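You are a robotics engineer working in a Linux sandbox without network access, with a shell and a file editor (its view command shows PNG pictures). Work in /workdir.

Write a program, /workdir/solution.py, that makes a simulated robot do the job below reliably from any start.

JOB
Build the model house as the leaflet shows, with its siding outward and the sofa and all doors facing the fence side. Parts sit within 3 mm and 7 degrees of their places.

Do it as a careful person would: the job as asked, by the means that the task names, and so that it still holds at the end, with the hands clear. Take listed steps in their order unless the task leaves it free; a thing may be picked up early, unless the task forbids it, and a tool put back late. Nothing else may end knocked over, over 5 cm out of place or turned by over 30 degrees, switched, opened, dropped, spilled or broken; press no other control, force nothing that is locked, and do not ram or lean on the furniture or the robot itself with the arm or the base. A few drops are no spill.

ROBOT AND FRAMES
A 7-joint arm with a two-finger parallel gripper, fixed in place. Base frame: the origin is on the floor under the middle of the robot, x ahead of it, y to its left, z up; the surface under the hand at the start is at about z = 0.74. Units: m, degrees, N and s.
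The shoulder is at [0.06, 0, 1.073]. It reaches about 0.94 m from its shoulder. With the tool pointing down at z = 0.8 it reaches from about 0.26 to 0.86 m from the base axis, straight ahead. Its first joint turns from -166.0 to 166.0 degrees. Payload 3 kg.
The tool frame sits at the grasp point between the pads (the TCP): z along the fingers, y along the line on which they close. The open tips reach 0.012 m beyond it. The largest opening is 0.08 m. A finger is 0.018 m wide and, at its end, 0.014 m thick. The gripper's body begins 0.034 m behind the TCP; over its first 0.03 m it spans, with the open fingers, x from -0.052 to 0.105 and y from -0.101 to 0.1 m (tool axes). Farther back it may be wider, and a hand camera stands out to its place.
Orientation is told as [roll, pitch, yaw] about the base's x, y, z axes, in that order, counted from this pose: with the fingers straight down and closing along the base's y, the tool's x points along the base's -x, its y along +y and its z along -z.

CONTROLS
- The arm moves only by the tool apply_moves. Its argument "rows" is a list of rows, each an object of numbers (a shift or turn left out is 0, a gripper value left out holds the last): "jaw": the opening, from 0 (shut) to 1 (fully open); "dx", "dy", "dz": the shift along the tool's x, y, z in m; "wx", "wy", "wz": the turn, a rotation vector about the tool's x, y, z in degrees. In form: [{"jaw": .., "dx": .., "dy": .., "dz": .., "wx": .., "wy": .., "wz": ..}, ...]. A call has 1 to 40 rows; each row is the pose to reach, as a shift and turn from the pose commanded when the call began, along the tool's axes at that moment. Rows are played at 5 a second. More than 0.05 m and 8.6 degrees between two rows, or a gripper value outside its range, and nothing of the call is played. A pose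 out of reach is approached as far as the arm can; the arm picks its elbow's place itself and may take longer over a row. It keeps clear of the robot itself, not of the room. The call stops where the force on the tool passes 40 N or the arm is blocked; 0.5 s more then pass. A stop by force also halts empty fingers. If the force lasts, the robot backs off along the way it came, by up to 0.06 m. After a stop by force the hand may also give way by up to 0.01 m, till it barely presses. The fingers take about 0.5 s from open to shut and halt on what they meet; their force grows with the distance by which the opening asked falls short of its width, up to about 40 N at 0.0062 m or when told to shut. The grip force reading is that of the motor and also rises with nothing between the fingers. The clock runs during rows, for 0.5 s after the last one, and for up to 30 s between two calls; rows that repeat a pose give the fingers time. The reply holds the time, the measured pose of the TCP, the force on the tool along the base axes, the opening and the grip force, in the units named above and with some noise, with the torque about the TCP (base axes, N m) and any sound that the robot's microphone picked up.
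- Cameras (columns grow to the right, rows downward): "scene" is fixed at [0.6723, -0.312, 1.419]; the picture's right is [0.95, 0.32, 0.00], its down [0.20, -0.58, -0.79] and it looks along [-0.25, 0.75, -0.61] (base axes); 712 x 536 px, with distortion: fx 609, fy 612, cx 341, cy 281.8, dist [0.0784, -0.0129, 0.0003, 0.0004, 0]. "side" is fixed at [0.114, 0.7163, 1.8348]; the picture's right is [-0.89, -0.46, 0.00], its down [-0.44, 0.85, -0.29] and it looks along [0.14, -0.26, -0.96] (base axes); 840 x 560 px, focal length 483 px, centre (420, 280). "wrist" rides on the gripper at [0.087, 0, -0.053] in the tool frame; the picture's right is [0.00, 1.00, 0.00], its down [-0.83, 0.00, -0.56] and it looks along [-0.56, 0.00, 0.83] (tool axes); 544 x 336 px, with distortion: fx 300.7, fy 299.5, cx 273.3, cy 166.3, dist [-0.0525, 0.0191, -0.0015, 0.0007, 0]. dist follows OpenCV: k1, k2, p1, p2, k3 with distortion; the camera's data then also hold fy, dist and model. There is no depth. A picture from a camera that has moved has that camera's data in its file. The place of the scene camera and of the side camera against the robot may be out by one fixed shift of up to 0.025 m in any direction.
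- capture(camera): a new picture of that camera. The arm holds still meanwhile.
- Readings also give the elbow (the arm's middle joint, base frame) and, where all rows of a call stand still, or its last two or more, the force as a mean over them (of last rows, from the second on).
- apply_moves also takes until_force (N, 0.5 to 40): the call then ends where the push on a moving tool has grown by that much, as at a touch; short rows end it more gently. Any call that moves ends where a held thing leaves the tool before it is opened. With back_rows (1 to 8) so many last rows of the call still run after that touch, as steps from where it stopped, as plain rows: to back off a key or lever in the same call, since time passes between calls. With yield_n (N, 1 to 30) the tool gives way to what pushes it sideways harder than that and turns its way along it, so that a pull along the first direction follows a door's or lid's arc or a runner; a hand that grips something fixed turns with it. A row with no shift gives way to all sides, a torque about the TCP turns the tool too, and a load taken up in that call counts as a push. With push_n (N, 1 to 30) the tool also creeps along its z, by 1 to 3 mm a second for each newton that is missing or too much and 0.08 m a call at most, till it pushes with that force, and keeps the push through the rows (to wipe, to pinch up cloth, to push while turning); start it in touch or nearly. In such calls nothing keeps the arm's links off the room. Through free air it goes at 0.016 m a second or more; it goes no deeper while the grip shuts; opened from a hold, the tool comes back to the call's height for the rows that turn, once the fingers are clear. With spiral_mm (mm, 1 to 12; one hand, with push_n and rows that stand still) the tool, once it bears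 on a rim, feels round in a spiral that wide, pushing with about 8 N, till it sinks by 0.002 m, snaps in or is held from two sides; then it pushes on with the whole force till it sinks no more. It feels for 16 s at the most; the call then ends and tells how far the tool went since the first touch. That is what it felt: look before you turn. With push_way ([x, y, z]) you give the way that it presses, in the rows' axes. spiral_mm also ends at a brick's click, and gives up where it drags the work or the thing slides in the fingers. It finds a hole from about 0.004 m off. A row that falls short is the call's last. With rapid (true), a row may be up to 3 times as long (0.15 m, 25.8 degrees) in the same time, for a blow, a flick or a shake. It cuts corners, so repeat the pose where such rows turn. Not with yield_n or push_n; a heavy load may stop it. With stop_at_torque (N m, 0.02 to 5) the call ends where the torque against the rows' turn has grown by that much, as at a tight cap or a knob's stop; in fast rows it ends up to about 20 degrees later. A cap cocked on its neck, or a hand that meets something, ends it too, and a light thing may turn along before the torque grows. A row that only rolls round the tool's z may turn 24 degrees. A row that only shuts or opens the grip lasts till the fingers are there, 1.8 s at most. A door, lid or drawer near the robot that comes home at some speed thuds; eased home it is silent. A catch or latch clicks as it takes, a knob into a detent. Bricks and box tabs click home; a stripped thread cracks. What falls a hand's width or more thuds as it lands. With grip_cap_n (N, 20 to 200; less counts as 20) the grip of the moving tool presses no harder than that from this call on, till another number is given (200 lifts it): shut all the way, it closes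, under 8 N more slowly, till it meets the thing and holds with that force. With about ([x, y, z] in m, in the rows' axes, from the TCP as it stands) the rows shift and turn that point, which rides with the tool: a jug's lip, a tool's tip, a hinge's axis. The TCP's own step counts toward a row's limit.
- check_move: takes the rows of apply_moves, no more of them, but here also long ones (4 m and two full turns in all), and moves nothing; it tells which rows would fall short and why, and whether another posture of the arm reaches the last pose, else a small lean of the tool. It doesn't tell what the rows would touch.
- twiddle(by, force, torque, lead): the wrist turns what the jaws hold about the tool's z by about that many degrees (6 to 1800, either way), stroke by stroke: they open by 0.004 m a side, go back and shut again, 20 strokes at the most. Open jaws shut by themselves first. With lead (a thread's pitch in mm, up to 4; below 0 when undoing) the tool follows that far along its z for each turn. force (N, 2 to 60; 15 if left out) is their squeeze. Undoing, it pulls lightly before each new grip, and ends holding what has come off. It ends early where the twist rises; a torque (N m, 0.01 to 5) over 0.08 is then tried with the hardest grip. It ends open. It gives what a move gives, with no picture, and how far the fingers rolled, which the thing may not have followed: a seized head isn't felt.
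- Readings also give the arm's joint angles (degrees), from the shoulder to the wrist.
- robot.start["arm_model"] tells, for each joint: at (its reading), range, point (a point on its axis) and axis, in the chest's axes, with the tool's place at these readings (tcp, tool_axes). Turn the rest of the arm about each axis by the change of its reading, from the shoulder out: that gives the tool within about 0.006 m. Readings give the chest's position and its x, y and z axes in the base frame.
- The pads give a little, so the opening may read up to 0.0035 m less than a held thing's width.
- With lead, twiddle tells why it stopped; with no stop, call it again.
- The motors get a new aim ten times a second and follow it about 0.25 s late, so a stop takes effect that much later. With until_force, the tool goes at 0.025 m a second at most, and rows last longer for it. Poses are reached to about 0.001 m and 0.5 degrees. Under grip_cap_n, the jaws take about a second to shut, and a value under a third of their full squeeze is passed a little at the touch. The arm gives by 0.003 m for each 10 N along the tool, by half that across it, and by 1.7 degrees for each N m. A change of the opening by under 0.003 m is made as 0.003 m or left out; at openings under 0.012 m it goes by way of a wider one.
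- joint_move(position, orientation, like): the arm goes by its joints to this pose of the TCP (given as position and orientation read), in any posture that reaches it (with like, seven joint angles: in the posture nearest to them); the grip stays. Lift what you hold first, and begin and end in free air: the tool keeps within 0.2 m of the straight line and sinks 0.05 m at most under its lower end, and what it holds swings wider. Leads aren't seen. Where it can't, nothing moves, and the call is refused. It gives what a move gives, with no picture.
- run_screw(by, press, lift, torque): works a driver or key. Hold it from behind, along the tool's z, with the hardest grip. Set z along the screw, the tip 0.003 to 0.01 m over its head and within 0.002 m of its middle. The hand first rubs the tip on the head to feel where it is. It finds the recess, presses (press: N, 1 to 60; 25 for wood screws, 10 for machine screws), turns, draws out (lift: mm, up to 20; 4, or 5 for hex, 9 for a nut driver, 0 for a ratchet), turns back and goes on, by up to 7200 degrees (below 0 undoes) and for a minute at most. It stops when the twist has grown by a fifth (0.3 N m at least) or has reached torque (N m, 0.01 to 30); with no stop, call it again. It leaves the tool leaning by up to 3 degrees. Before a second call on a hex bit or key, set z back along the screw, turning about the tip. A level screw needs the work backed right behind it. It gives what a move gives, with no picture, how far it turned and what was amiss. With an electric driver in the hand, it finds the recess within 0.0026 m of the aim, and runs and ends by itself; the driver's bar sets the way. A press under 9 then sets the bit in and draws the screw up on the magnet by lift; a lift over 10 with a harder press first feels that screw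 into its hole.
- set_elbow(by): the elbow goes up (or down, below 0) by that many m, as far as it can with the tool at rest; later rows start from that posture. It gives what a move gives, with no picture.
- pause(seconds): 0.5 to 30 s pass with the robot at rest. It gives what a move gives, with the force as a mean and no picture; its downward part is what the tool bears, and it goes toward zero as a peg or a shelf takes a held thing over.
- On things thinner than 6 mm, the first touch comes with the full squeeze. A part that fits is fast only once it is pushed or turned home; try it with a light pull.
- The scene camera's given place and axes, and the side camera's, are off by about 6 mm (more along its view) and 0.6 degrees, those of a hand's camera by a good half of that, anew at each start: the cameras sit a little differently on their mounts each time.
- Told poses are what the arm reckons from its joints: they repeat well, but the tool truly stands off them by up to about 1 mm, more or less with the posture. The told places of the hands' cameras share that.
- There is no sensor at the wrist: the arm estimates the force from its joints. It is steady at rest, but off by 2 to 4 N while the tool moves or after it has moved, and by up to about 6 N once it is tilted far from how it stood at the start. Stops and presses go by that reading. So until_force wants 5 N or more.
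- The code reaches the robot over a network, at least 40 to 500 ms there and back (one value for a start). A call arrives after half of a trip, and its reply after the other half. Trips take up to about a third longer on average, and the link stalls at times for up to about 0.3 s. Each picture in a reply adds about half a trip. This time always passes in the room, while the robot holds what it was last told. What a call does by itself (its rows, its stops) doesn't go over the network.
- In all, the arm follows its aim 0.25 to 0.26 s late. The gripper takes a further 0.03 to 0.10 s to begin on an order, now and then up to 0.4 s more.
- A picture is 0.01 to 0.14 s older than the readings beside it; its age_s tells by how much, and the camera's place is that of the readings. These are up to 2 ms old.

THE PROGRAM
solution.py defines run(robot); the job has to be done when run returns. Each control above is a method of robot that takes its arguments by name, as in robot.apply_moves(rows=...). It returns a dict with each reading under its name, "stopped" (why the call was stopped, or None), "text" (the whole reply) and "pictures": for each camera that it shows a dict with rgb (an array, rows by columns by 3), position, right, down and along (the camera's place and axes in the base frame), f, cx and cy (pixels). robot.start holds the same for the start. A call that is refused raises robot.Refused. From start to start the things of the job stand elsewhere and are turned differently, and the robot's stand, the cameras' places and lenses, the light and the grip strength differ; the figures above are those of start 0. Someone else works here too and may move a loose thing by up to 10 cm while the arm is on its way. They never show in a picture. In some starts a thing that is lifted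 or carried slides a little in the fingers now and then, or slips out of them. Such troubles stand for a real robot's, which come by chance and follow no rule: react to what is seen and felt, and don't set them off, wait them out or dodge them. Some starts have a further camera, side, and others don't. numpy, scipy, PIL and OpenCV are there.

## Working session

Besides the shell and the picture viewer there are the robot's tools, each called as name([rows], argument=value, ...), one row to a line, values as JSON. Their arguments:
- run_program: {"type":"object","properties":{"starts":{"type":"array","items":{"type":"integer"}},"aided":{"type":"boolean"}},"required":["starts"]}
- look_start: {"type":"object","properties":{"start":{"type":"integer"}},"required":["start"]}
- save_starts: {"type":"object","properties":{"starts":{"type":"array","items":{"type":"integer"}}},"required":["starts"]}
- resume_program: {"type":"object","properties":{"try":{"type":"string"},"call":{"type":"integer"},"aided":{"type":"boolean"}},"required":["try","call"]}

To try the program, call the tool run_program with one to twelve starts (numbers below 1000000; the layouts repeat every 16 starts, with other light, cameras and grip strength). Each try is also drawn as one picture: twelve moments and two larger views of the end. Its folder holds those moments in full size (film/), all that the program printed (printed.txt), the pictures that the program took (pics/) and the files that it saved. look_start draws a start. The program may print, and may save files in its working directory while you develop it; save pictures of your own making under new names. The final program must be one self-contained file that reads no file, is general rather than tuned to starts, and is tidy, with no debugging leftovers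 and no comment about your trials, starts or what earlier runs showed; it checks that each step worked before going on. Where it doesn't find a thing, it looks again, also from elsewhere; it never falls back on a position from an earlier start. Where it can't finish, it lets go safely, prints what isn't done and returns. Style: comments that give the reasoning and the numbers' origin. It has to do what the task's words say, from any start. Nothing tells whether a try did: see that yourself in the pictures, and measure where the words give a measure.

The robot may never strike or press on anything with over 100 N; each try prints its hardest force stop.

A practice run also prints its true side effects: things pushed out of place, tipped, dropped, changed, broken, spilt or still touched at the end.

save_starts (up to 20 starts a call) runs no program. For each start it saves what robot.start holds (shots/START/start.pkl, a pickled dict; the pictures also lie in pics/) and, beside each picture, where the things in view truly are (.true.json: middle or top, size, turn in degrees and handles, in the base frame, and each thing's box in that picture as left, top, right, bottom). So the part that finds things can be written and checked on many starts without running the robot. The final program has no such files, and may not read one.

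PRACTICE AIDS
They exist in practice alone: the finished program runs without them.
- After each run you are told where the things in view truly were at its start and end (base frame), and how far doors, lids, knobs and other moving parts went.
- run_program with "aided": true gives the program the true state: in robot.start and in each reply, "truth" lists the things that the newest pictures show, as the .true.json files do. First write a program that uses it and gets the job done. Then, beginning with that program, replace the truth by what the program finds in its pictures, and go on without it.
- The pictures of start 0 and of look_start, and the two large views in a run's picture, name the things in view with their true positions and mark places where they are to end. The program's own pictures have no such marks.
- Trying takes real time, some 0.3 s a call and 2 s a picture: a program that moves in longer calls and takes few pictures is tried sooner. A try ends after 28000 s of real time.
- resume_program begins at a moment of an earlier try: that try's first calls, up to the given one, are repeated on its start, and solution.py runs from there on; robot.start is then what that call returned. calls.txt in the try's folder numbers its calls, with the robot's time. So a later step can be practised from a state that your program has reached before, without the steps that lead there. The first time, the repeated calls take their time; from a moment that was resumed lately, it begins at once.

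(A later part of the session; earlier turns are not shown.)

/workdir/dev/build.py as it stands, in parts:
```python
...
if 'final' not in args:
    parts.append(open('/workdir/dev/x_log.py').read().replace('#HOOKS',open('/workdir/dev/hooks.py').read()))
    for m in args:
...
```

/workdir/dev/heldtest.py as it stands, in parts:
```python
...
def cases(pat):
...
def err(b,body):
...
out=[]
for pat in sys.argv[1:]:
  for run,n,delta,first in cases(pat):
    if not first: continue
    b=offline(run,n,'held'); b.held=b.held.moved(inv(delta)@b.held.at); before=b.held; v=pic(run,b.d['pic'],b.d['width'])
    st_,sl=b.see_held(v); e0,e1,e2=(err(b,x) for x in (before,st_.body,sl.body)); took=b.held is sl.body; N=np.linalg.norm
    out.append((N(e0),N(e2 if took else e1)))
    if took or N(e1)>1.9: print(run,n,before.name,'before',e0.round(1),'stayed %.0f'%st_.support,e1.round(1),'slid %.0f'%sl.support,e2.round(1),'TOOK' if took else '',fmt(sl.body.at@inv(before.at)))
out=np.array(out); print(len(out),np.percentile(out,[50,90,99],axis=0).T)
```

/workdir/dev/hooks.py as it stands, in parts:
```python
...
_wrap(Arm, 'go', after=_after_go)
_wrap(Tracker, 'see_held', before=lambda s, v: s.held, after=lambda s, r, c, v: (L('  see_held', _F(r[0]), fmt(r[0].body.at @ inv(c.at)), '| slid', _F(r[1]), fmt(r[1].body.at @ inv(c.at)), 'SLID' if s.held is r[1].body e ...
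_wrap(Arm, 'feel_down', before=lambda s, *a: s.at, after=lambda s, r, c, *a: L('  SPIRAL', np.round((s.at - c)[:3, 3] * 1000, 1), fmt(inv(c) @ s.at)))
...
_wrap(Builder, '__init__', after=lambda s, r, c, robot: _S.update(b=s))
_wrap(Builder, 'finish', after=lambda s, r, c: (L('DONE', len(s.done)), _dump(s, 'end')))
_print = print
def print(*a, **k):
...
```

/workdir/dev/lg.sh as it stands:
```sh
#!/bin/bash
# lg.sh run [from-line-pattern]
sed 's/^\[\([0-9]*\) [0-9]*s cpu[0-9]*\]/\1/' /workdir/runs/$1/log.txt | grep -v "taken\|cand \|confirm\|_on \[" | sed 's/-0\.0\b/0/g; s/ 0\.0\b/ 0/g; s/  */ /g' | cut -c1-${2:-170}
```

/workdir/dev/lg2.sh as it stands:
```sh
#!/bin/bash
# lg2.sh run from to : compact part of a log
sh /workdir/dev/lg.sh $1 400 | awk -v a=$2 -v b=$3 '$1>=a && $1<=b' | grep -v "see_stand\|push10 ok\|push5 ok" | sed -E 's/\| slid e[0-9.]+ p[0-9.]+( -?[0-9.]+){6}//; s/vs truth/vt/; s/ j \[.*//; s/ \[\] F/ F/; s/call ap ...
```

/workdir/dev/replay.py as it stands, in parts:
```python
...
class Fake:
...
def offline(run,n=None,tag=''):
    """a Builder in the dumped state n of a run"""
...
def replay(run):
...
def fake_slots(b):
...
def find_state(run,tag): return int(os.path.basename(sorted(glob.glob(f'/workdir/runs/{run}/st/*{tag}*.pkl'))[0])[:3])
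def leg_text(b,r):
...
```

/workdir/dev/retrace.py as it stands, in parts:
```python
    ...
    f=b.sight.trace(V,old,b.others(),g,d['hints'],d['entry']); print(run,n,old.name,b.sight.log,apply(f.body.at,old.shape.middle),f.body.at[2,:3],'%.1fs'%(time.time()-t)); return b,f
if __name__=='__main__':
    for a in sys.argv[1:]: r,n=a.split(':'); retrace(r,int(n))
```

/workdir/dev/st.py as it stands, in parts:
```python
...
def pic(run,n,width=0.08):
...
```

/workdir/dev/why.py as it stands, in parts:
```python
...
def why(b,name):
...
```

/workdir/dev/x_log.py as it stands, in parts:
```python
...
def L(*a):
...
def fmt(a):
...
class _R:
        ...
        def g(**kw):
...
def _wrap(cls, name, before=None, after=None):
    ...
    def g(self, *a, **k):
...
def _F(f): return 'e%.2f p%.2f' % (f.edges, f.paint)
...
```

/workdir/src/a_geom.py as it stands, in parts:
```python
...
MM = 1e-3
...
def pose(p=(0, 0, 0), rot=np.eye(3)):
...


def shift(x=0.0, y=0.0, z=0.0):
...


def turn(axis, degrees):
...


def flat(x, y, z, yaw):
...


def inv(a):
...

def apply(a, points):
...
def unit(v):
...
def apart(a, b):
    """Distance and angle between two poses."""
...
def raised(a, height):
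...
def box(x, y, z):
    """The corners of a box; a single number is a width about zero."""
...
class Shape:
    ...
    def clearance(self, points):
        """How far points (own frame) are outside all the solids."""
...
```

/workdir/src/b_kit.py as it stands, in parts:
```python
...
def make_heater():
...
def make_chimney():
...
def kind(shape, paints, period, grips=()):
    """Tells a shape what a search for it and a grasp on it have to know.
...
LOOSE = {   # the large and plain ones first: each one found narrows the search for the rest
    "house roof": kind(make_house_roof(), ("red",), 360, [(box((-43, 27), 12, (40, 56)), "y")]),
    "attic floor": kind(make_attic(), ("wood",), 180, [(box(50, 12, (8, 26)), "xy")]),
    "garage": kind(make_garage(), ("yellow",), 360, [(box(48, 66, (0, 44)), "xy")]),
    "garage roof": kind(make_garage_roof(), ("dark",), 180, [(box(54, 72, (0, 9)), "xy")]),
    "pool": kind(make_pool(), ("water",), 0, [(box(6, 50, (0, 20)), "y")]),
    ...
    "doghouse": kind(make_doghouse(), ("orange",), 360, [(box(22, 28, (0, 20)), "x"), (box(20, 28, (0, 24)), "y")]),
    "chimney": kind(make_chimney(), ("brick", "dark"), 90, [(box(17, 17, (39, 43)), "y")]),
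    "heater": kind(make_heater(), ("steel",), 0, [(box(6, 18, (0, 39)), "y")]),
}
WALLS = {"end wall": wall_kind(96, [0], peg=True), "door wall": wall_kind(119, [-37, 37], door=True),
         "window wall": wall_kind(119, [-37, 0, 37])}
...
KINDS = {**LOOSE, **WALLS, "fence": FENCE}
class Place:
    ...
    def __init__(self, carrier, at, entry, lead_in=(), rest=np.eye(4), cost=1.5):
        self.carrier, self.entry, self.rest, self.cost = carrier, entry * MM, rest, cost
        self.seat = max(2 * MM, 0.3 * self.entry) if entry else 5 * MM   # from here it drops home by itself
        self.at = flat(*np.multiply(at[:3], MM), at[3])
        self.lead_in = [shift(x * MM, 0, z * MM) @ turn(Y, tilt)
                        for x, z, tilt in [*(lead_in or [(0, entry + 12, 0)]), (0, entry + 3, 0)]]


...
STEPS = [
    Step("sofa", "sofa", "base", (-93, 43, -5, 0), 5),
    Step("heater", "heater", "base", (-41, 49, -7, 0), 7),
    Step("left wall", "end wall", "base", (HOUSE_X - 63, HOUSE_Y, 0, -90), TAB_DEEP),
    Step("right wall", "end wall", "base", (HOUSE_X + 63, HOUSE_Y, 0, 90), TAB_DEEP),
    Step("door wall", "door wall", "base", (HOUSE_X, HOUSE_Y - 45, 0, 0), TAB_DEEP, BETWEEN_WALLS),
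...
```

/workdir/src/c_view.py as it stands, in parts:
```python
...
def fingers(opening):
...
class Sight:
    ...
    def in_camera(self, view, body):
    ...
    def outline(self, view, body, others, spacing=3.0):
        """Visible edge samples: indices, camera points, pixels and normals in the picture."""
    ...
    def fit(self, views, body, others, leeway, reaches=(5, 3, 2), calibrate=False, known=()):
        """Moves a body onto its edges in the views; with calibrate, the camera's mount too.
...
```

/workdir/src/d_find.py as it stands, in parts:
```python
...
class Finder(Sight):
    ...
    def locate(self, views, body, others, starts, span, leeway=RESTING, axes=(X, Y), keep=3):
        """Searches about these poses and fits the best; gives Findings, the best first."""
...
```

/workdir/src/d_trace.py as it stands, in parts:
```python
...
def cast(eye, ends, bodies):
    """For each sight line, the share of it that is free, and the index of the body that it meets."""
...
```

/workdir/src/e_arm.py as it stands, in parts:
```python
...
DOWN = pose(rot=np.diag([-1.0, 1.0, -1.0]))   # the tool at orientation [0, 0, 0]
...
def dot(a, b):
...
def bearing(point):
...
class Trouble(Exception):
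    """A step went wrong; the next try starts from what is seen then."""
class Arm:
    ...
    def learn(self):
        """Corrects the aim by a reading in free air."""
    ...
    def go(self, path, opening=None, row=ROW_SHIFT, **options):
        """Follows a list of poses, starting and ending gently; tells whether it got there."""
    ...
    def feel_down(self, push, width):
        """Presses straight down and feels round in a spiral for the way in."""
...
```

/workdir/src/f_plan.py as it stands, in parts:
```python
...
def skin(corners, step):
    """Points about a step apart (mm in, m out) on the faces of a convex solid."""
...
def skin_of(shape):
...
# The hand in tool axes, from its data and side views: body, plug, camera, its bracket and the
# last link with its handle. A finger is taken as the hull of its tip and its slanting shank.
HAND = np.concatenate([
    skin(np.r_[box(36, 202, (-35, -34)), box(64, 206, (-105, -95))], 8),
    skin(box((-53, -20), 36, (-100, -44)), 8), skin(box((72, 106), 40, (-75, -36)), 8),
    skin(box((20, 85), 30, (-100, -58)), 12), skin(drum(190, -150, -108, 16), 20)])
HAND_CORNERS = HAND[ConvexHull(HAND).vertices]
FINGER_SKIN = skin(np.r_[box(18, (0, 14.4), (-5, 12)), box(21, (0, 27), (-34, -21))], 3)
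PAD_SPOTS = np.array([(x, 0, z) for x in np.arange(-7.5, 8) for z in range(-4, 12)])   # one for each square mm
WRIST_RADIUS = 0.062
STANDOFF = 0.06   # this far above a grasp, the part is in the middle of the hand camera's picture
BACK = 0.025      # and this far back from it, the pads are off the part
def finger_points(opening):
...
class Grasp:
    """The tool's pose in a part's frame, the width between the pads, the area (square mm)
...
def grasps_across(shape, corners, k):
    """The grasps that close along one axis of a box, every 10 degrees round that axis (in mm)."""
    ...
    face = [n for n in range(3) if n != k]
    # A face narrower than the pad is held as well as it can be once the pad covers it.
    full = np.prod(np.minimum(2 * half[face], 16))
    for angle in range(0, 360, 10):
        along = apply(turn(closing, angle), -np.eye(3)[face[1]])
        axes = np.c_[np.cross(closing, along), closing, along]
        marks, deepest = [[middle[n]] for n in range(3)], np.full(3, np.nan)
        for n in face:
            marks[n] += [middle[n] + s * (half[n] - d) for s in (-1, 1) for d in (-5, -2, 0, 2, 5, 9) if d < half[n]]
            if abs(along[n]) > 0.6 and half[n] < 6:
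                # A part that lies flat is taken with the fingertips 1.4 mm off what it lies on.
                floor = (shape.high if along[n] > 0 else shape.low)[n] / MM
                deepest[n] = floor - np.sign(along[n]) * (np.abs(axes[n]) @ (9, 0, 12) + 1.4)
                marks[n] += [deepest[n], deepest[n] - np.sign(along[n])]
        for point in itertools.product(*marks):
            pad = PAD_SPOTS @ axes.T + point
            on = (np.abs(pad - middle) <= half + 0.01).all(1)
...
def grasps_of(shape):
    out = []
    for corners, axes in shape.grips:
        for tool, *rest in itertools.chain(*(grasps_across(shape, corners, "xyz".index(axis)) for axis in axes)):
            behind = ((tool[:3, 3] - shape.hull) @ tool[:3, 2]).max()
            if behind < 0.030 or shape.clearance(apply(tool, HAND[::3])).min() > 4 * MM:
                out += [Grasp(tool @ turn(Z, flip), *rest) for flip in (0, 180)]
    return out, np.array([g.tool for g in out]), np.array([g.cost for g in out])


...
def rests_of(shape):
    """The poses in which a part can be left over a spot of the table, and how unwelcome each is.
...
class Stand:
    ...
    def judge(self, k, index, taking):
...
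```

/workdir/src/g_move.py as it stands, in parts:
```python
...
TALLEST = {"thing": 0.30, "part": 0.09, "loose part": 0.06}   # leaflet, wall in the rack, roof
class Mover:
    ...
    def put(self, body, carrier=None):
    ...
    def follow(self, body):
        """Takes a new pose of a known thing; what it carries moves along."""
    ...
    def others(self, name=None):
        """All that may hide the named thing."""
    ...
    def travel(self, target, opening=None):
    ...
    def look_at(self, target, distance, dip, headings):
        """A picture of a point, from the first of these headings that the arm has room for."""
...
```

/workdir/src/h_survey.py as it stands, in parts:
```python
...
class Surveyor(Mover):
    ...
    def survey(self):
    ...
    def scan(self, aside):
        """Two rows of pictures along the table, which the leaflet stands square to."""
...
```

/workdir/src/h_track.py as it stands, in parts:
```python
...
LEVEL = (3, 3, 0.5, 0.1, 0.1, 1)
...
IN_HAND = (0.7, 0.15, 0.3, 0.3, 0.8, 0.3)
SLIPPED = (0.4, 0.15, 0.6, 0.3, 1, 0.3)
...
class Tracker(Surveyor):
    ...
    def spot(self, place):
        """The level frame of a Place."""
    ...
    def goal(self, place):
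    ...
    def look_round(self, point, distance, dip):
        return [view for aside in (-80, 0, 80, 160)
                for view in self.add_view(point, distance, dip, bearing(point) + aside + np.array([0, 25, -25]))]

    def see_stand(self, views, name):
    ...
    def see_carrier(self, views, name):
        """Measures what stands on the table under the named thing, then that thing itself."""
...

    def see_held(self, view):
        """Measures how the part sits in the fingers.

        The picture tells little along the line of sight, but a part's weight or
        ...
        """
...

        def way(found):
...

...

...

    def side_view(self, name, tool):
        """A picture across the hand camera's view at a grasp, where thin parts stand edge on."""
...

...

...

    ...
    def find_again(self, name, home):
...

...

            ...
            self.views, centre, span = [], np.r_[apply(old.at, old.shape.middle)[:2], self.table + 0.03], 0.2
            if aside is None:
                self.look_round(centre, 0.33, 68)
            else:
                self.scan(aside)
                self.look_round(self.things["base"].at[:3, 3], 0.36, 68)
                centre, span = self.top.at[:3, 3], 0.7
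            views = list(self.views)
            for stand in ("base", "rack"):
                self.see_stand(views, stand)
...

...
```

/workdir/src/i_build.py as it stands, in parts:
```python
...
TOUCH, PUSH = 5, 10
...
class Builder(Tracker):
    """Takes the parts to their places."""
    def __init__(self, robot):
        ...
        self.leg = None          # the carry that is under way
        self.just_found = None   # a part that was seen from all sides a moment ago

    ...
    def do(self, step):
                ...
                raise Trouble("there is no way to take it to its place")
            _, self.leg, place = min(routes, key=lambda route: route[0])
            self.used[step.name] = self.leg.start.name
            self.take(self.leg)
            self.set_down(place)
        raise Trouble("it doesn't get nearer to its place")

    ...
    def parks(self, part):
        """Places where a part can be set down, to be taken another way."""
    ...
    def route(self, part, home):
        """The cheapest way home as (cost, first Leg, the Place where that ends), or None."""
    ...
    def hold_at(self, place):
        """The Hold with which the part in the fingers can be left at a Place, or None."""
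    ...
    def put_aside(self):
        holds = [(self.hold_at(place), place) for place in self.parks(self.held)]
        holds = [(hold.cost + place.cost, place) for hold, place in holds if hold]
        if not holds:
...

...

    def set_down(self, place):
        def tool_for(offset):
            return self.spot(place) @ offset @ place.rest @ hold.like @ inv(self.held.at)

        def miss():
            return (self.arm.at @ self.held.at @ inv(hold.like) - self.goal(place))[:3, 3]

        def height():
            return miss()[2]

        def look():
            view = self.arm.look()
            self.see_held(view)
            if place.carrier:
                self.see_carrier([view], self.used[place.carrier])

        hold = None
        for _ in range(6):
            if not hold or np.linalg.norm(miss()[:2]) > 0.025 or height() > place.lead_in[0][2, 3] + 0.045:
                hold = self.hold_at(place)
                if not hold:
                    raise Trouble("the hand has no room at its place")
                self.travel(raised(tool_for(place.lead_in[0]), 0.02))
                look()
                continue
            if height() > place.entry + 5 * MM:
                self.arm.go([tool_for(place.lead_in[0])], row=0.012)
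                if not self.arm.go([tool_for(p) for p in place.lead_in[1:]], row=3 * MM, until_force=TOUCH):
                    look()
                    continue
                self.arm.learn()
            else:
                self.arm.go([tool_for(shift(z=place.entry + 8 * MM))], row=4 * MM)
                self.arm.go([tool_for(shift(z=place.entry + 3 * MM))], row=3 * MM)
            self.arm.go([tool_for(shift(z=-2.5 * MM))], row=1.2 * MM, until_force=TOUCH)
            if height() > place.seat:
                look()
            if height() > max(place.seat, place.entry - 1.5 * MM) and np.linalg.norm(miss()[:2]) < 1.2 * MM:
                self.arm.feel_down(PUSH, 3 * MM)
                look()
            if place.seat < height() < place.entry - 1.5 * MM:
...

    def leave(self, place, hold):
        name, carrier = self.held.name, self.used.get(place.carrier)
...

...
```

```bash
cd /workdir && cat dev/x_resume.py; ls runs/020_start17/st | head -3; cat > dev/x_finger.py <<'EOF'
# dev experiment: how thick is a finger at various heights?  Pushes the base's edge with the outer side of an open finger.
def _exp(s):
    def where():
        s.travel(raised(s.arm.aim, 0.08), 0.08); v = s.arm.look(); b0 = s.things['base']
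        b = s.sight.locate([v], b0, s.others('base'), [b0.at], 0.01, LEVEL)[0].body; s.follow(s.sight.fit([v], b, s.others('base'), LEVEL)[0]); return s.things['base'].at
    for up in (7, 12, 17):
        B = s.things['base'].at
        def tool(out, z): return B @ shift((165 + 40 + out) * MM, -30 * MM, z) @ turn(Z, 90) @ DOWN
        z = (12 - up) * MM
        s.travel(raised(tool(28, z), 0.05), 0.08); s.arm.go([tool(28, z)], row=0.008, until_force=5); B = where()
        s.arm.go([tool(28, z)], row=0.008, until_force=5); s.arm.go([tool(10, z)], row=0.002); at = s.arm.at
        s.arm.go([tool(28, z)], row=0.006); B2 = where()
        L('FINGER', up, 'mm over the tip: thickness %.1f' % ((apply(inv(B2), apply(at, [0, 0, 0]))[0] / MM) - 205), 'base moved', fmt(inv(B) @ B2), 'z %.1f' % ((at[2, 3] - B[2, 3]) / MM))
Builder.build = _exp
EOF
python dev/build.py state=020_start17:$(ls runs/020_start17/st | grep survey | cut -c1-3 | sed 's/^0*//') x_finger
```

```text
def _restore(b):
    d = _STATE; dec = lambda x: x and Body(x[0], _SHAPES[x[1]], x[2], x[3])
    b.things = {x[0]: dec(x) for x in d['things']}; b.carriers = d['carriers']; b.held = dec(d['held']); b.sight.mount = d['mount']; b.sight.table_tint = d['white']
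    b.table = d['table']; b.used = dict(d['built']); b.arm.gripping = bool(b.held); b.arm.aim = d['aim']; b.arm.skew = d['skew']; b.arm.at = d['skew'] @ b.arm.at; b.unknown = TALLEST['loose part']; b.views = []
    b.top = Body('table', TABLE_TOP, d['top']); b.lost = {x[0]: dec(x) for x in d['lost']}; b.done = [s for s in STEPS if s.name in d['done']]
    b.slots = [(Place('rack', (*s, 0, y), 8), l) for (s, y), l in zip(itertools.product(RACK_FENCE_SLOTS + RACK_WALL_SLOTS, (0, 180)), d['slots'])]
    if 'old' in d: b.lost[d['old'][0]] = Body(d['old'][0], _SHAPES[d['old'][1]], d['result'])
    return b
Surveyor.survey = _restore
_insist = Builder.insist
Builder.insist = lambda s, step: 1 if step in s.done else _insist(s, step)
032_do_sofa.pkl
032_survey.pkl
037_part.pkl
/workdir/runs/020_start17/st/032_do_sofa.pkl
```

```bash
cd /workdir && sed -i 's/-30 \* MM, z)/50 * MM, z)/' dev/x_finger.py && python dev/build.py state=020_start17:32 x_finger
```

```text
/workdir/runs/020_start17/st/032_do_sofa.pkl
```

resume_program(try="020_start17", call=32)

```text
start 17: the program ran to its end; ended at 116 s after 28 calls; force stops 0; side effects: none; picture: runs/021_start17/film.png
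truly, at the start (base frame, m): garden base middle [0.348, 0.436, 0.75], turned -47.0 degrees; end wall middle [0.064, 0.606, 0.789], turned -29.0 degrees; end wall middle [0.086, 0.646, 0.789], turned -29.0 degrees; window wall middle [0.108, 0.685, 0.785], turned -29.0 degrees; door wall middle [0.042, 0.567, 0.785], turned -29.0 degrees; fence panel middle [0.102, 0.766, 0.768], turned -29.0 degrees; fence panel middle [0.18, 0.723, 0.768], turned -29.0 degrees; model sofa middle [0.354, 0.107, 0.753], turned 75.0 degrees; model water heater middle [0.245, 0.318, 0.763], turned 59.0 degrees; attic floor middle [0.794, 0.217, 0.753], turned 44.0 degrees; house roof middle [0.449, 0.157, 0.768], turned -41.0 degrees; chimney middle [0.286, 0.256, 0.761], turned 37.0 degrees; model garage middle [0.437, 0.014, 0.762], turned -149.0 degrees; garage roof middle [0.581, 0.025, 0.748], turned 154.0 degrees; model pool middle [0.194, 0.25, 0.75], turned -113.0 degrees; model doghouse middle [0.652, 0.277, 0.755], turned 163.0 degrees
truly, at the end (base frame, m): garden base middle [0.344, 0.44, 0.75], turned -46.0 degrees; end wall middle [0.064, 0.606, 0.789], turned -29.0 degrees; end wall middle [0.086, 0.646, 0.789], turned -29.0 degrees; window wall middle [0.108, 0.685, 0.785], turned -29.0 degrees; door wall middle [0.042, 0.567, 0.785], turned -29.0 degrees; fence panel middle [0.102, 0.766, 0.768], turned -29.0 degrees; fence panel middle [0.18, 0.723, 0.768], turned -29.0 degrees; model sofa middle [0.354, 0.107, 0.753], turned 75.0 degrees; model water heater middle [0.245, 0.318, 0.763], turned 59.0 degrees; attic floor middle [0.794, 0.217, 0.753], turned 44.0 degrees; house roof middle [0.449, 0.157, 0.768], turned -41.0 degrees; chimney middle [0.286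, 0.256, 0.761], turned 37.0 degrees; model garage middle [0.437, 0.014, 0.762], turned -149.0 degrees; garage roof middle [0.581, 0.025, 0.748], turned 154.0 degrees; model pool middle [0.194, 0.25, 0.75], turned -113.0 degrees; model doghouse middle [0.652, 0.277, 0.755], turned 163.0 degrees
```

```bash
cd /workdir && d=$(ls -d runs/021*); sh dev/lg.sh $(basename $d) | tail -20
```

```text
2 push5 ok at-end [-0.1 -0.2 0.2] F [ 1.2 -0.2 1.8]
5 push5 ok at-end [ 0.6 -0.1 0.1] F [ 0.3 -0.2 0.5]
9 FINGER 7 mm over the tip: thickness 13.8 base moved -1.1 -0.1 0.1 0 0.1 0.1 z 5.0
11 push5 ok at-end [0.1 0.2 0. ] F [ 1.1 -1.6 1.3]
14 push5 ok at-end [-0.3 -0.1 -0. ] F [1.6 1.1 1.1]
18 FINGER 12 mm over the tip: thickness 13.9 base moved -2.0 -0.1 0.4 0 0 0.2 z -0.8
20 push5 ok at-end [-0.9 0.3 -0.7] F [ 0.4 -0.1 1.1]
23 push5 ok at-end [ 0. 0.2 -0.3] F [-0.1 -0.3 1.6]
27 FINGER 17 mm over the tip: thickness 13.9 base moved -2.3 0 0 0 0 0.2 z -5.4
28 DONE 0
28 END
```

```bash
cd /workdir && grep -n "self.views" src/*.py | cut -c1-150; cat > /tmp/e.py <<'EOF'
from dev.ed import *
sub('src/f_plan.py','''# last link with its handle. A finger is taken as the hull of its tip and its slanting shank.
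''','''# last link with its handle. A finger has a straight tip, 17 mm long, and a slanting shank.
''')
sub('src/f_plan.py','''FINGER_SKIN = skin(np.r_[box(18, (0, 14.4), (-5, 12)), box(21, (0, 27), (-34, -21))], 3)
''','''FINGER_SKIN = np.r_[skin(box(18, (0, 14.2), (-5, 12)), 3),
                    skin(np.r_[box(18, (0, 16), (-7, -6)), box(21, (0, 27), (-34, -19))], 4)]
''')
sub('src/f_plan.py','for d in (-5, -2, 0, 2, 5, 9) if d < half[n]]','for d in MARGINS if d < half[n]]')
sub('src/f_plan.py','''WRIST_RADIUS = 0.062
''','''MARGINS = (-7, -5, -2, 0, 2, 5, 9)   # mm by which a grasp may lie inside the edge of a face
WRIST_RADIUS = 0.062
''')
cut('src/f_plan.py','''        for tool, *rest in itertools.chain(''','''    return out, np.array([g.tool''','''        for axis in axes:
            for tool, width, *rest in grasps_across(shape, corners, "xyz".index(axis)):
                behind = ((tool[:3, 3] - shape.hull) @ tool[:3, 2]).max()
                if (shape.clearance(apply(tool, finger_points(width + 1 * MM))).min() > 0
                        and (behind < 0.030 or shape.clearance(apply(tool, HAND[::3])).min() > 4 * MM)):
                    out += [Grasp(tool @ turn(Z, flip), width, *rest) for flip in (0, 180)]
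''')
sub('src/b_kit.py','''    "chimney": kind(make_chimney(), ("brick", "dark"), 90, [(box(17, 17, (39, 43)), "y")]),
    "heater": kind(make_heater(), ("steel",), 0, [(box(6, 18, (0, 39)), "y")]),
''','''    "chimney": kind(make_chimney(), ("brick", "dark"), 90,
                    [(box(17, 17, (39, 43)), "y"), (box(14, 14, (0, 39)), "y"), (box(14, 14, (0, 43)), "z")]),
    "heater": kind(make_heater(), ("steel",), 0, [(box(6, 18, (0, 39)), "y"), (box(6, 6, (0, 47)), "z")]),
''')
cut('src/h_track.py','    def see_held(self, view):','    def side_view(','''    def see_held(self, view, blocked):
        """Measures how the part sits in the fingers.

        The picture tells little along the line of sight, but a part's weight or a push
        can only slide it up or down the pads, and turn it. That is rare, so it has to be
        plain in the picture; a little less so once the part has been blocked on its way.
        """
        held, others = self.held, self.others(self.held.name)
        up = unit(self.arm.at[2, :3] * [1, 0, 1])
        _, points, pixels, normals = self.sight.outline(view, held, others)

        def slid_by(height):
            starts = [pose(height * up) @ turn(Y, angle) @ held.at for angle in range(-12, 13, 3)]
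            return self.sight.locate([view], held, others, starts, 4 * MM, SLIPPED, (up, 0.1 * np.cross(Y, up)), 1)[0]

        def plain(found):
            move = self.sight.in_camera(view, found.body) @ inv(self.sight.in_camera(view, held))
            # Close up, rounded edges are 2 or 3 pixels off their model anyway.
            moved = np.abs(dot(view.pixels(apply(move, points))[0] - pixels, normals)) > 4
            return moved.sum() > 0.15 * len(moved) and found.support > (1.3 if blocked else 2) * stayed.support + 10

        stayed = self.sight.judge([view], self.sight.fit([view], held, others, IN_HAND, (4, 2))[0], others)
        slid = filter(plain, map(slid_by, (-7 * MM, 0, 7 * MM)))
        self.held = max([stayed, *slid], key=lambda found: found.support).body

''')
EOF
PYTHONPATH=. python /tmp/e.py; python - <<'EOF'
s=open('/workdir/dev/heldtest.py').read()
s=s[:s.index('out=[]')]+'''out=[]
for pat in sys.argv[1:]:
  for run,n,delta,first in cases(pat):
    if not first: continue
    b=offline(run,n,'held'); before=b.held.moved(inv(delta)@b.held.at); v=pic(run,b.d['pic'],b.d['width']); R=[]
    for blocked in (False,True): b.held=before; b.see_held(v,blocked); R.append(b.held)
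    e0,e1,e2=(err(b,x) for x in (before,*R)); N=np.linalg.norm; out.append((N(e0),N(e1),N(e2)))
    if max(out[-1])>1.9 or apart(R[1].at,before.at)[1]>2: print(run,n,before.name,'before',e0.round(1),e1.round(1),e2.round(1),fmt(R[0].at@inv(before.at)),fmt(R[1].at@inv(before.at)))
out=np.array(out); print(len(out),np.percentile(out,[50,90,99],axis=0).T)
'''
open('/workdir/dev/heldtest.py','w').write(s)
EOF
(python dev/heldtest.py 018 020 > /tmp/h1.txt &  python dev/heldtest.py 019 > /tmp/h2.txt; wait); cat /tmp/h1.txt /tmp/h2.txt | sed 's/\[ */[/g; s/  */ /g' | cut -c1-190
```

```text
src/h_survey.py:25:        self.views = []
src/h_survey.py:39:        self.views += [view] if view else []
src/h_survey.py:49:            self.sight.take_white(self.views)
src/h_survey.py:50:            found = self.candidates(self.views, "base", BASE, point, 0.35)
src/h_survey.py:52:                body, _ = self.sight.fit(self.views, found[0].body, [], (10, 10, 10, 1, 1, 3), (12, 8, 5, 3))
src/h_survey.py:63:            found = self.sight.locate(self.views[-4:], body, [base], starts, 0.15, (5, 5, 5, 1, 1, 3))[0]
src/h_survey.py:78:        self.sight.take_white(self.views)
src/h_survey.py:85:        base, _ = self.sight.fit(self.views, self.things["base"], self.others("base"), (10, 10, 10, 0.3, 0.3, 3),
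src/h_survey.py:91:            base, _ = self.sight.fit(self.views, base, self.others("base"), (3, 3, 3, 0.2, 0.2, 1), (10, 6, 4, 2),
src/h_survey.py:93:            if min(self.sight.quality(self.views, body, self.others(body.name))[0] for body in [base, *known]) > 0.6:
src/h_survey.py:99:        self.put(self.sight.fit(self.views, self.standing(self.things["leaflet"]), self.others("leaflet"),
src/h_survey.py:107:            best, *rivals = self.sight.locate(self.views, Body("table", TABLE_TOP, leaflet), self.others(), starts,
src/h_survey.py:163:            found = self.candidates(self.views, name, shape, self.things["base"].at[:2, 3], 0.75)
src/h_survey.py:165:                body = self.confirm(self.views, finding)
src/h_survey.py:196:        views = views + self.sight.best_views(self.views, at[:3, 3], 2)
src/h_track.py:134:            self.views, centre, span = [], np.r_[apply(old.at, old.shape.middle)[:2], self.table + 0.03], 0.2
src/h_track.py:141:            views = list(self.views)
018_start0 87 wall 3 before [0.6 -0.1 -1.8] [0.6 -0.1 -1.9] [0.6 -0.1 -1.9] [-0.02, -0.02, 0.03, -0.04, 0.11, 0.04] [-0.02, -0.02, 0.03, -0.04, 0.11, 0.04]
018_start6 351 fence 1 before [-0. 4.3 -1.1] [-0.2 0.2 -5.5] [-0.2 0.2 -5.5] [2.25, 0.16, -0.05, 0.01, 5.69, 0.13] [2.25, 0.16, -0.05, 0.01, 5.69, 0.13]
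018_start6 403 fence 1 before [0. -6.5 0.1] [-0. -7.1 -0.2] [-0. -7.1 -0.2] [1.02, 0.08, 0.45, -0.01, -0.62, 0.07] [1.02, 0.08, 0.45, -0.01, -0.62, 0.07]
020_start14 196 attic floor before [-0.2 0.1 3.6] [-0.3 0. -0.2] [-0.3 0. -0.2] [0.09, 0.01, 3.81, 0.1, 0.38, 0.0] [0.09, 0.01, 3.81, 0.1, 0.38, 0.0]
118 [[0.898 1.672 4.333]
 [0.949 1.537 4.909]
 [0.949 1.537 4.909]]
019_start11 74 sofa before [-0.9 0.5 -0.8] [-1. 0.6 -0.7] [-0.3 -0.1 -1.5] [-0.18, -0.0, -0.08, -0.0, 0.27, 0.0] [-0.5, -0.01, 0.06, 0.0, 6.23, -0.0]
019_start11 320 wall 3 before [-25.7 -2.6 -9.2] [-26. -2.6 -9.3] [-26. -2.6 -9.3] [0.3, -0.01, -0.01, -0.03, -0.05, 0.01] [0.3, -0.01, -0.01, -0.03, -0.05, 0.01]
019_start11 1961 fence 1 before [-0.4 -1.9 15.7] [-0. -2.3 15.6] [-0.6 0.3 1.4] [0.36, -0.36, 0.24, -0.29, -0.15, -0.31] [-3.59, -0.06, 6.96, 0.0, -11.96, 0.05]
019_start8 1930 doghouse before [2.5 1. -0.9] [2.4 0.9 -1. ] [2.4 0.9 -1. ] [0.18, 0.0, 0.03, -0.0, 0.09, 0.0] [0.18, 0.0, 0.03, -0.0, 0.09, 0.0]
53 [[0.874 1.744 21.428]
 [0.991 1.55 21.525]
 [0.991 1.539 14.721]]
```

```bash
cd /workdir && sh dev/lg2.sh 019_start11 296 330 190 | grep -v set_elbow; echo; sh dev/lg2.sh 019_start11 1950 1975 190| grep -v set_elbow; awk '$1>=312 && $1<=320' runs/019_start11/calls.log | cut -c1-175; sed -n 18,45p src/h_survey.py; sed -n 108,213p src/h_survey.py | grep -n "def survey" -A22
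```

```text
296 TO None [475 -270] up [-1 0 0] lean 60
298 see_held e0.81 p0.68 -0.3 -0.2 0.2 -0.4 -0.2 -0.1  vt [-0.6 -0.1 -1 ] yaw -6.4 tilt 91
301 push5 STOP at-end [0.1 0.4 2.8] F [0.2 1.3 0 ]
306 PLACED wall 3 e0.73 p0.77 0.1 0 -0.9 -0.3 0.2 0.2 vt [-0 0.2 -0.8] yaw -44.4 tilt 90
306 TAKE wall 3 c6.3 w6 a256 at [0 0 53] lean 60 j7 26 up [-1 0 0]
313 see_part e0.78 p0.61 -0.1 0.5 -1.2 0.1 0 0.2 vt [0.5 0.1 -0.3] yaw -79.3 tilt 90
318 TO base [-12 35] up [0 0 1] lean -30
320 see_held e0.42 p0.46 0.3 0 0 0 -0.1 0  vt [-26 -2.6 -9.3] yaw 0.1 tilt 0
328 NOT PLACED wall 3 e0.62 p0.78 13.3 -0.6 3.8 -0.3 -10.0 -0.1 vt [-11.5 -2.1 -2.8] yaw -0.5 tilt 11
328 PRINT right wall: it doesn't seem to sit right

1953 see_part e0.81 p0.79 0 -0.2 -0.4 0 0 -0.2 vt [0 -0.6 -1.3] yaw -0.6 tilt 0
1958 TO base [-122 -88] up [0 0 1] lean 30
1961 see_held e0.47 p0.51 0.4 -0.4 0.3 -0.3 -0.1 -0.2  SLID vt [-0.6 -0.3 -1 ] yaw -0.4 tilt 8
1964 push5 STOP at-end [-0.2 -0.1 4.1] F [-0.8 2.7 5.5]
1969 PLACED fence 1 e0.81 p0.64 0.5 -0.1 0.5 0.1 -0.8 -0.3 vt [-1.1 -0.4 0.1] yaw -0.7 tilt 0
312 apply_moves {} 16 [0.3955, -0.3853, 0.8475] [0.3, 60.2, -135.2] [-0.7, 1.1, 2.7] 0.02 0.1 [-37.2, 34.7, -31.0, 118.0, 69.5, 86.5, 24.6] None
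314 apply_moves {} 1 [0.3969, -0.3849, 0.8329] [0.3, 60.1, -135.2] [0.8, 1.4, 1.8] 0.02 0.0 [-37.6, 36.7, -30.2, 117.2, 70.4, 86.1, 23.5] None
315 apply_moves {'until_force': 10} 12 [0.3966, -0.384, 0.7878] [0.3, 60.1, -135.2] [-0.5, 1.7, 3.8] 0.02 0.0 [-39.3, 42.8, -27.9, 114.8, 72.9, 85.0, 20.3] None
316 apply_moves {'grip_cap_n': 20} 1 [0.3966, -0.384, 0.7877] [0.3, 60.1, -135.2] [-0.4, 1.6, 4.0] 0.0059 22.2 [-39.3, 42.8, -27.9, 114.8, 72.9, 85.0, 20.3] None
317 apply_moves {} 3 [0.3967, -0.384, 0.7937] [0.3, 60.1, -135.2] [-1.5, 2.1, 0.9] 0.0059 21.2 [-39.1, 41.9, -28.2, 115.2, 72.6, 85.1, 20.7] None
318 apply_moves {'grip_cap_n': 200} 4 [0.3966, -0.3842, 0.8319] [0.2, 60.1, -135.2] [1.7, 0.7, 3.4] 0.0059 36.3 [-36.9, 37.0, -30.9, 117.3, 70.8, 86.3, 23.3] None
319 apply_moves {} 24 [0.5921, 0.1585, 0.8517] [-0.3, -30.0, 5.3] [-0.1, 0.7, 1.5] 0.0059 35.9 [33.2, 23.2, -8.5, 140.3, 33.0, -13.4, -13.0] None
    return np.percentile(points, [3, 97], axis=0).mean(0) if len(points) else None


class Surveyor(Mover):
    """Finds the things on the table with the hand camera."""

    def survey(self):
        self.views = []
        self.find_base()
        self.find_leaflet()
        self.unknown = TALLEST["part"]
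        self.scan(0)
        self.calibrate()
        self.find_table()
        self.find_rack()
        for name, shape in LOOSE.items():
            self.put(self.find(name, shape))
        self.unknown = TALLEST["loose part"]

    def add_view(self, target, distance, dip, headings):
        view = self.look_at(np.array(target), distance, dip, headings)
        self.views += [view] if view else []
        return [view] if view else []

    def find_base(self):
        hints = [lawn_in(picture) for name, picture in self.arm.robot.start["pictures"].items() if name != "wrist"]
        ahead = bearing(self.arm.at[:3, 3])
        sweep = [apply(flat(*SHOULDER[:2], TABLE, ahead + a), 0.52 * X) for a in (0, 35, -35, 70, -70)]
```

```bash
cd /workdir && cat > /tmp/e.py <<'EOF'
from dev.ed import *
cut('src/i_build.py','    def set_down(self, place):','    def leave(self','''    def set_down(self, place):
        """Takes the part in the fingers to a Place, feels it in and lets go."""
        def tool_for(offset):
            return self.spot(place) @ offset @ place.rest @ hold.like @ inv(self.held.at)

        def miss():
            return (self.arm.at @ self.held.at @ inv(hold.like) - self.goal(place))[:3, 3]

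        def height():
            return miss()[2]

        def look(blocked):
            view = self.arm.look()
            self.see_held(view, blocked)
            if place.carrier:
                self.see_carrier([view], self.used[place.carrier])

        self.target, hold, inside = place, None, place.entry - 1.5 * MM
        for tries in range(6):
            if not hold or np.linalg.norm(miss()[:2]) > 0.025 or height() > place.lead_in[0][2, 3] + 0.045:
                hold = self.hold_at(place)
                if not hold:
                    raise Trouble("the hand has no room at its place")
                self.travel(raised(tool_for(place.lead_in[0]), 0.02))
                look(blocked=False)
                continue
            # A part that got as far as the rim only has to come up a little for the next try.
            way = place.lead_in if height() > place.entry + 5 * MM else [shift(z=place.entry + 8 * MM), place.lead_in[-1]]
            self.arm.go([tool_for(way[0])], row=0.008)
            if self.arm.go([tool_for(p) for p in way[1:]], row=3 * MM, until_force=TOUCH):
                self.arm.learn()
                self.arm.go([tool_for(shift(z=-2.5 * MM))], row=1.2 * MM, until_force=TOUCH)
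            if height() > place.seat:
                look(blocked=True)
            if max(place.seat, inside) < height() < place.entry + 3 * MM and np.linalg.norm(miss()[:2]) < 1.2 * MM:
                self.arm.feel_down(PUSH, 3 * MM)
                look(blocked=True)
            if place.seat < height() < inside:
                self.arm.go([raised(self.arm.aim, -height() - 2.5 * MM)], row=1.2 * MM, until_force=PUSH)
            # One that is in but twice goes no deeper may sit lower in the fingers; the last look tells.
            if height() < place.seat or (tries > 1 and height() < inside):
                return self.leave(place, hold)
        raise Trouble("it doesn't go in")

''')
sub('src/i_build.py','''        holds = [(self.hold_at(place), place) for place in self.parks(self.held)]
''','''        """Sets the part down again; on the bare table, if it didn't go into the rack."""
        holds = [(self.hold_at(place), place) for place in self.parks(self.held)
                 if not place.carrier or place.carrier != self.target.carrier]
''')
sub('src/i_build.py','''        self.just_found = None   # a part''','''        self.target = None       # and the Place where it was to end
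        self.just_found = None   # a part''')
sub('src/i_build.py','''            _, self.leg, place = min(routes, key=lambda route: route[0])
''','''            _, self.leg, self.target = min(routes, key=lambda route: route[0])
''')
sub('src/i_build.py','''            self.set_down(place)
        raise Trouble("it doesn't get''','''            self.set_down(self.target)
        raise Trouble("it doesn't get''')
sub('src/b_kit.py','if entry else 5 * MM   # from','if entry else 12 * MM   # from')
sub('src/h_track.py','''        return [view for aside in (-80, 0, 80, 160)
                for view in self.add_view(point, distance, dip, bearing(point) + aside + np.array([0, 25, -25]))]
''','''        views = [self.look_at(point, distance, dip, bearing(point) + aside + np.array([0, 25, -25]))
                 for aside in (-80, 0, 80, 160)]
        return [view for view in views if view]
''')
cut('src/h_track.py','''            self.views, centre, span = [], np.r_''','''            for stand in ("base", "rack"):''','''            if aside is None:
                centre, span = np.r_[apply(old.at, old.shape.middle)[:2], self.table + 0.03], 0.2
                views = self.look_round(centre, 0.33, 68)
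            else:
                centre, span = self.top.at[:3, 3], 0.7
                self.scan(aside)
                views, self.views = self.views + self.look_round(self.things["base"].at[:3, 3], 0.36, 68), []
''')
sub('src/h_survey.py','''        self.unknown = TALLEST["loose part"]

    def add_view''','''        self.unknown, self.views = TALLEST["loose part"], []

    def add_view''')
sub('dev/hooks.py',"""_wrap(Tracker, 'see_held', before=lambda s, v: s.held, after=lambda s, r, c, v: (L('  see_held', _F(r[0]), fmt(r[0].body.at @ inv(c.at)), '| slid', _F(r[1]), fmt(r[1].body.at @ inv(c.at)), 'SLID' if s.held is r[1].body else '', _vs_truth""",
"""_wrap(Tracker, 'see_held', before=lambda s, v, blocked: s.held, after=lambda s, r, c, v, blocked: (L('  see_held', _F(s.sight.judge([v], s.held, s.others(c.name))), fmt(s.held.at @ inv(c.at)), 'MOVED' if np.abs(apply(s.held.at, c.shape.hull) - apply(c.at, c.shape.hull)).max() > 0.002 else '', _vs_truth""")
sub('dev/hooks.py',"L('DONE', len(s.done))","L('DONE', len(s.done), 'MB', __import__('resource').getrusage(0).ru_maxrss // 1024)")
EOF
PYTHONPATH=. python /tmp/e.py; cat > /tmp/m.py <<'EOF'
exec(open('/workdir/dev/replay.py').read())
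import resource; R=lambda: resource.getrusage(0).ru_maxrss//1024
print('start',R()); run='020_start17'; b=Builder(Fake(run)); caps=[int(l.split()[0]) for l in open(f'/workdir/runs/{run}/calls.txt') if 'capture' in l]
keep=[]
def la(*a): keep.append(pic(run,caps.pop(0))); return keep[-1]
b.look_at=la; t=time.time(); b.survey(); print('survey',R(),len(keep),sum(len(v._ridges) for v in keep),time.time()-t); keep.clear(); fake_slots(b)
for k,sh in KINDS.items():
    t=time.time(); print(k,len(grasps_of(sh)[0]),'%.1f'%(time.time()-t),R(),end='; ')
b=offline('020_start25',find_state('020_start25','do_left_fence'),'do_left'); fake_slots(b); t=time.time()
print(leg_text(b,b.route(b.things['fence 1'],STEPS[-1].place)),time.time()-t,R())
b=offline('019_start11',176,'gaveup'); fake_slots(b); t=time.time()
print(leg_text(b,b.route(b.things['heater'],STEPS[1].place)),time.time()-t,R())
b=offline('019_start11',1824,'gaveup'); fake_slots(b); t=time.time()
print(leg_text(b,b.route(b.things['chimney'],STEPS[12].place)),time.time()-t,R())
EOF
python /tmp/m.py
```

```text
start 95
survey 366 15 39 32.61196684837341
house roof 490 0.4 366; attic floor 1222 0.6 366; garage 7156 0.9 366; garage roof 6636 0.9 366; pool 3048 0.5 366; sofa 7162 1.1 366; doghouse 8684 0.9 366; chimney 5848 0.8 366; heater 6366 1.2 366; end wall 5782 0.9 366; door wall 5842 0.8 366; window wall 5842 0.8 366; fence 10106 1.8 366; total 8.3 leg 8.3 w76 a32 at [ 0. -4. 33.] lean 10/10 -> base [-122.  -88.] up [0. 0. 1.] 4.71507716178894 366
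total 15.8 leg 3.1 w47 a24 at [-7. -8. 24.] lean 2/5 -> None [ 475. -270.] up [ 0. -1.  0.] 24.001959800720215 460
NO WAY 1.8737256526947021 460
```

```bash
cd /workdir && cat > dev/mc.py <<'EOF'
"""mc.py seed count: random landing places -> is there a route?"""
exec(open('/workdir/dev/why.py').read())
RUNS=['018_start0','018_start3','018_start5','018_start6','020_start14','020_start17','020_start25']
def case(seed):
    rng=np.random.default_rng(seed); run=RUNS[rng.integers(len(RUNS))]; step=STEPS[rng.integers(len(STEPS))]
    b=offline(run,find_state(run,'do_'+step.name.replace(' ','_')+'.'[:0]),'do_'+step.name.replace(' ','_')); fake_slots(b)
    name=[t.name for t in b.things.values() if t.shape is step.shape and t.name not in b.used.values()][0]; part=b.things[name]; sh=part.shape
    a,z=part.at[:3,3],b.goal(step.place)[:3,3]; others=[*b.others(name),b.top]
    rests=[r for r,c in rests_of(sh) if np.abs(r[:3,:3]).max(0).min()>0.999]; thin=sh not in LOOSE.values()
    if thin: rests=[r for r in rests if abs(r[2,1])>0.9]
    if name in ('attic floor','house roof'): rests=rests[:1]
    for _ in range(500):
        share=rng.choice([rng.uniform(),0,1],p=[0.5,0.15,0.35]); p=a+share*(z-a)+rng.normal(size=3)*0.025
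        rest=rests[0] if not thin and rng.uniform()<0.5 else rests[rng.integers(len(rests))]
        at=flat(p[0],p[1],2,rng.uniform(0,360))@rest; P=apply(at,skin_of(sh)); low=P[P[:,2]<2.0015]
        ends=P*[1,1,0]+[0,0,0.5]; eye=np.r_[p[:2],100]; H=100-99.5*cast(eye,ends,others)[0]; drop=(P[:,2]-H).min(); lowH=H[P[:,2]<2.0015]
        on=low[np.abs(2-drop-lowH)<0.002]
        if len(on)<0.7*len(low) or 2-drop>0.9 or 2-drop<0.7: continue
        b.put(part.moved(raised(at,-drop))); return b,run,step,name
if __name__=='__main__':
    for seed in map(int,sys.argv[1:]) if len(sys.argv)!=3 else range(int(sys.argv[1]),int(sys.argv[2])):
        c=case(seed)
        if not c: continue
        b,run,step,name=c; t=time.time(); part=b.things[name]; r=b.route(part,step.place)
        print(seed,run[4:],step.name,'in base',np.round(apply(inv(b.things['base'].at)@part.at,part.shape.middle)/MM),'up',np.round(part.at[2,:3]),leg_text(b,r),'%.0fs'%(time.time()-t),flush=True)
EOF
export OMP_NUM_THREADS=1 OPENBLAS_NUM_THREADS=1; (timeout 560 python dev/mc.py 0 100 > /tmp/mc1.txt 2>&1 & timeout 560 python dev/mc.py 100 200 > /tmp/mc2.txt 2>&1; wait); cat /tmp/mc1.txt /tmp/mc2.txt | wc -l; cat /tmp/mc1.txt /tmp/mc2.txt | grep -a "NO WAY\|Error" | sed 's/\[ */[/g; s/  */ /g; s/\. / /g'
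```

```text
200
14 start3 chimney in base [81 -14 22.] up [0 0 -1.] NO WAY 1s
16 start6 garage roof in base [-469 117 -12.] up [0 0 -1.] NO WAY 3s
17 start17 chimney in base [30 -30 22.] up [0 0 -1.] NO WAY 1s
31 start6 right fence in base [-9 -63 2.] up [0 1 0.] NO WAY 2s
38 start3 attic floor in base [338 276 -7.] up [0 0 1.] NO WAY 3s
45 start25 garage roof in base [-449 159 -13.] up [0 0 -1.] NO WAY 4s
46 start6 right fence in base [-15 -90 2.] up [0 -1 0.] NO WAY 3s
55 start25 chimney in base [-233 240 2.] up [0 0 -1.] NO WAY 1s
64 start6 left fence in base [412 -15 1.] up [0 -1 0.] NO WAY 2s
69 start0 garage roof in base [244 199 -12.] up [0 0 -1.] NO WAY 3s
72 start25 chimney in base [-294 253 2.] up [0 0 -1.] NO WAY 1s
76 start6 chimney in base [-188 172 1.] up [0 0 -1.] NO WAY 1s
87 start14 garage roof in base [144 43 9.] up [0 0 -1.] NO WAY 3s
94 start0 right wall in base [-350 -129 1.] up [0 1 0.] NO WAY 1s
100 start17 chimney in base [49 -54 22.] up [0 0 -1.] NO WAY 3s
106 start6 left fence in base [384 -90 -17.] up [0 1 0.] NO WAY 2s
115 start14 pool in base [28 -232 -10.] up [0 0 -1.] NO WAY 16s
117 start0 right fence in base [-55 -62 2.] up [0 -1 0.] NO WAY 3s
120 start5 chimney in base [215 -267 1.] up [0 0 -1.] NO WAY 1s
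125 start6 chimney in base [-115 136 1.] up [0 0 -1.] NO WAY 2s
135 start6 garage roof in base [107 79 9.] up [0 0 -1.] NO WAY 3s
138 start14 garage roof in base [472 -172 -12.] up [0 0 -1.] NO WAY 3s
139 start6 garage in base [26 12 33.] up [0 1 0.] NO WAY 5s
152 start14 right wall in base [-365 -11 1.] up [0 1 0.] NO WAY 1s
153 start14 left fence in base [-122 -57 2.] up [0 1 0.] NO WAY 3s
154 start5 garage roof in base [143 -4 9.] up [0 0 -1.] NO WAY 3s
160 start0 garage roof in base [187 136 -12.] up [0 0 -1.] NO WAY 3s
175 start17 garage roof in base [130 29 9.] up [0 0 -1.] NO WAY 3s
179 start25 right fence in base [-66 -87 2.] up [0 -1 0.] NO WAY 3s
187 start14 right wall in base [-332 -17 1.] up [0 -1 0.] NO WAY 1s
```

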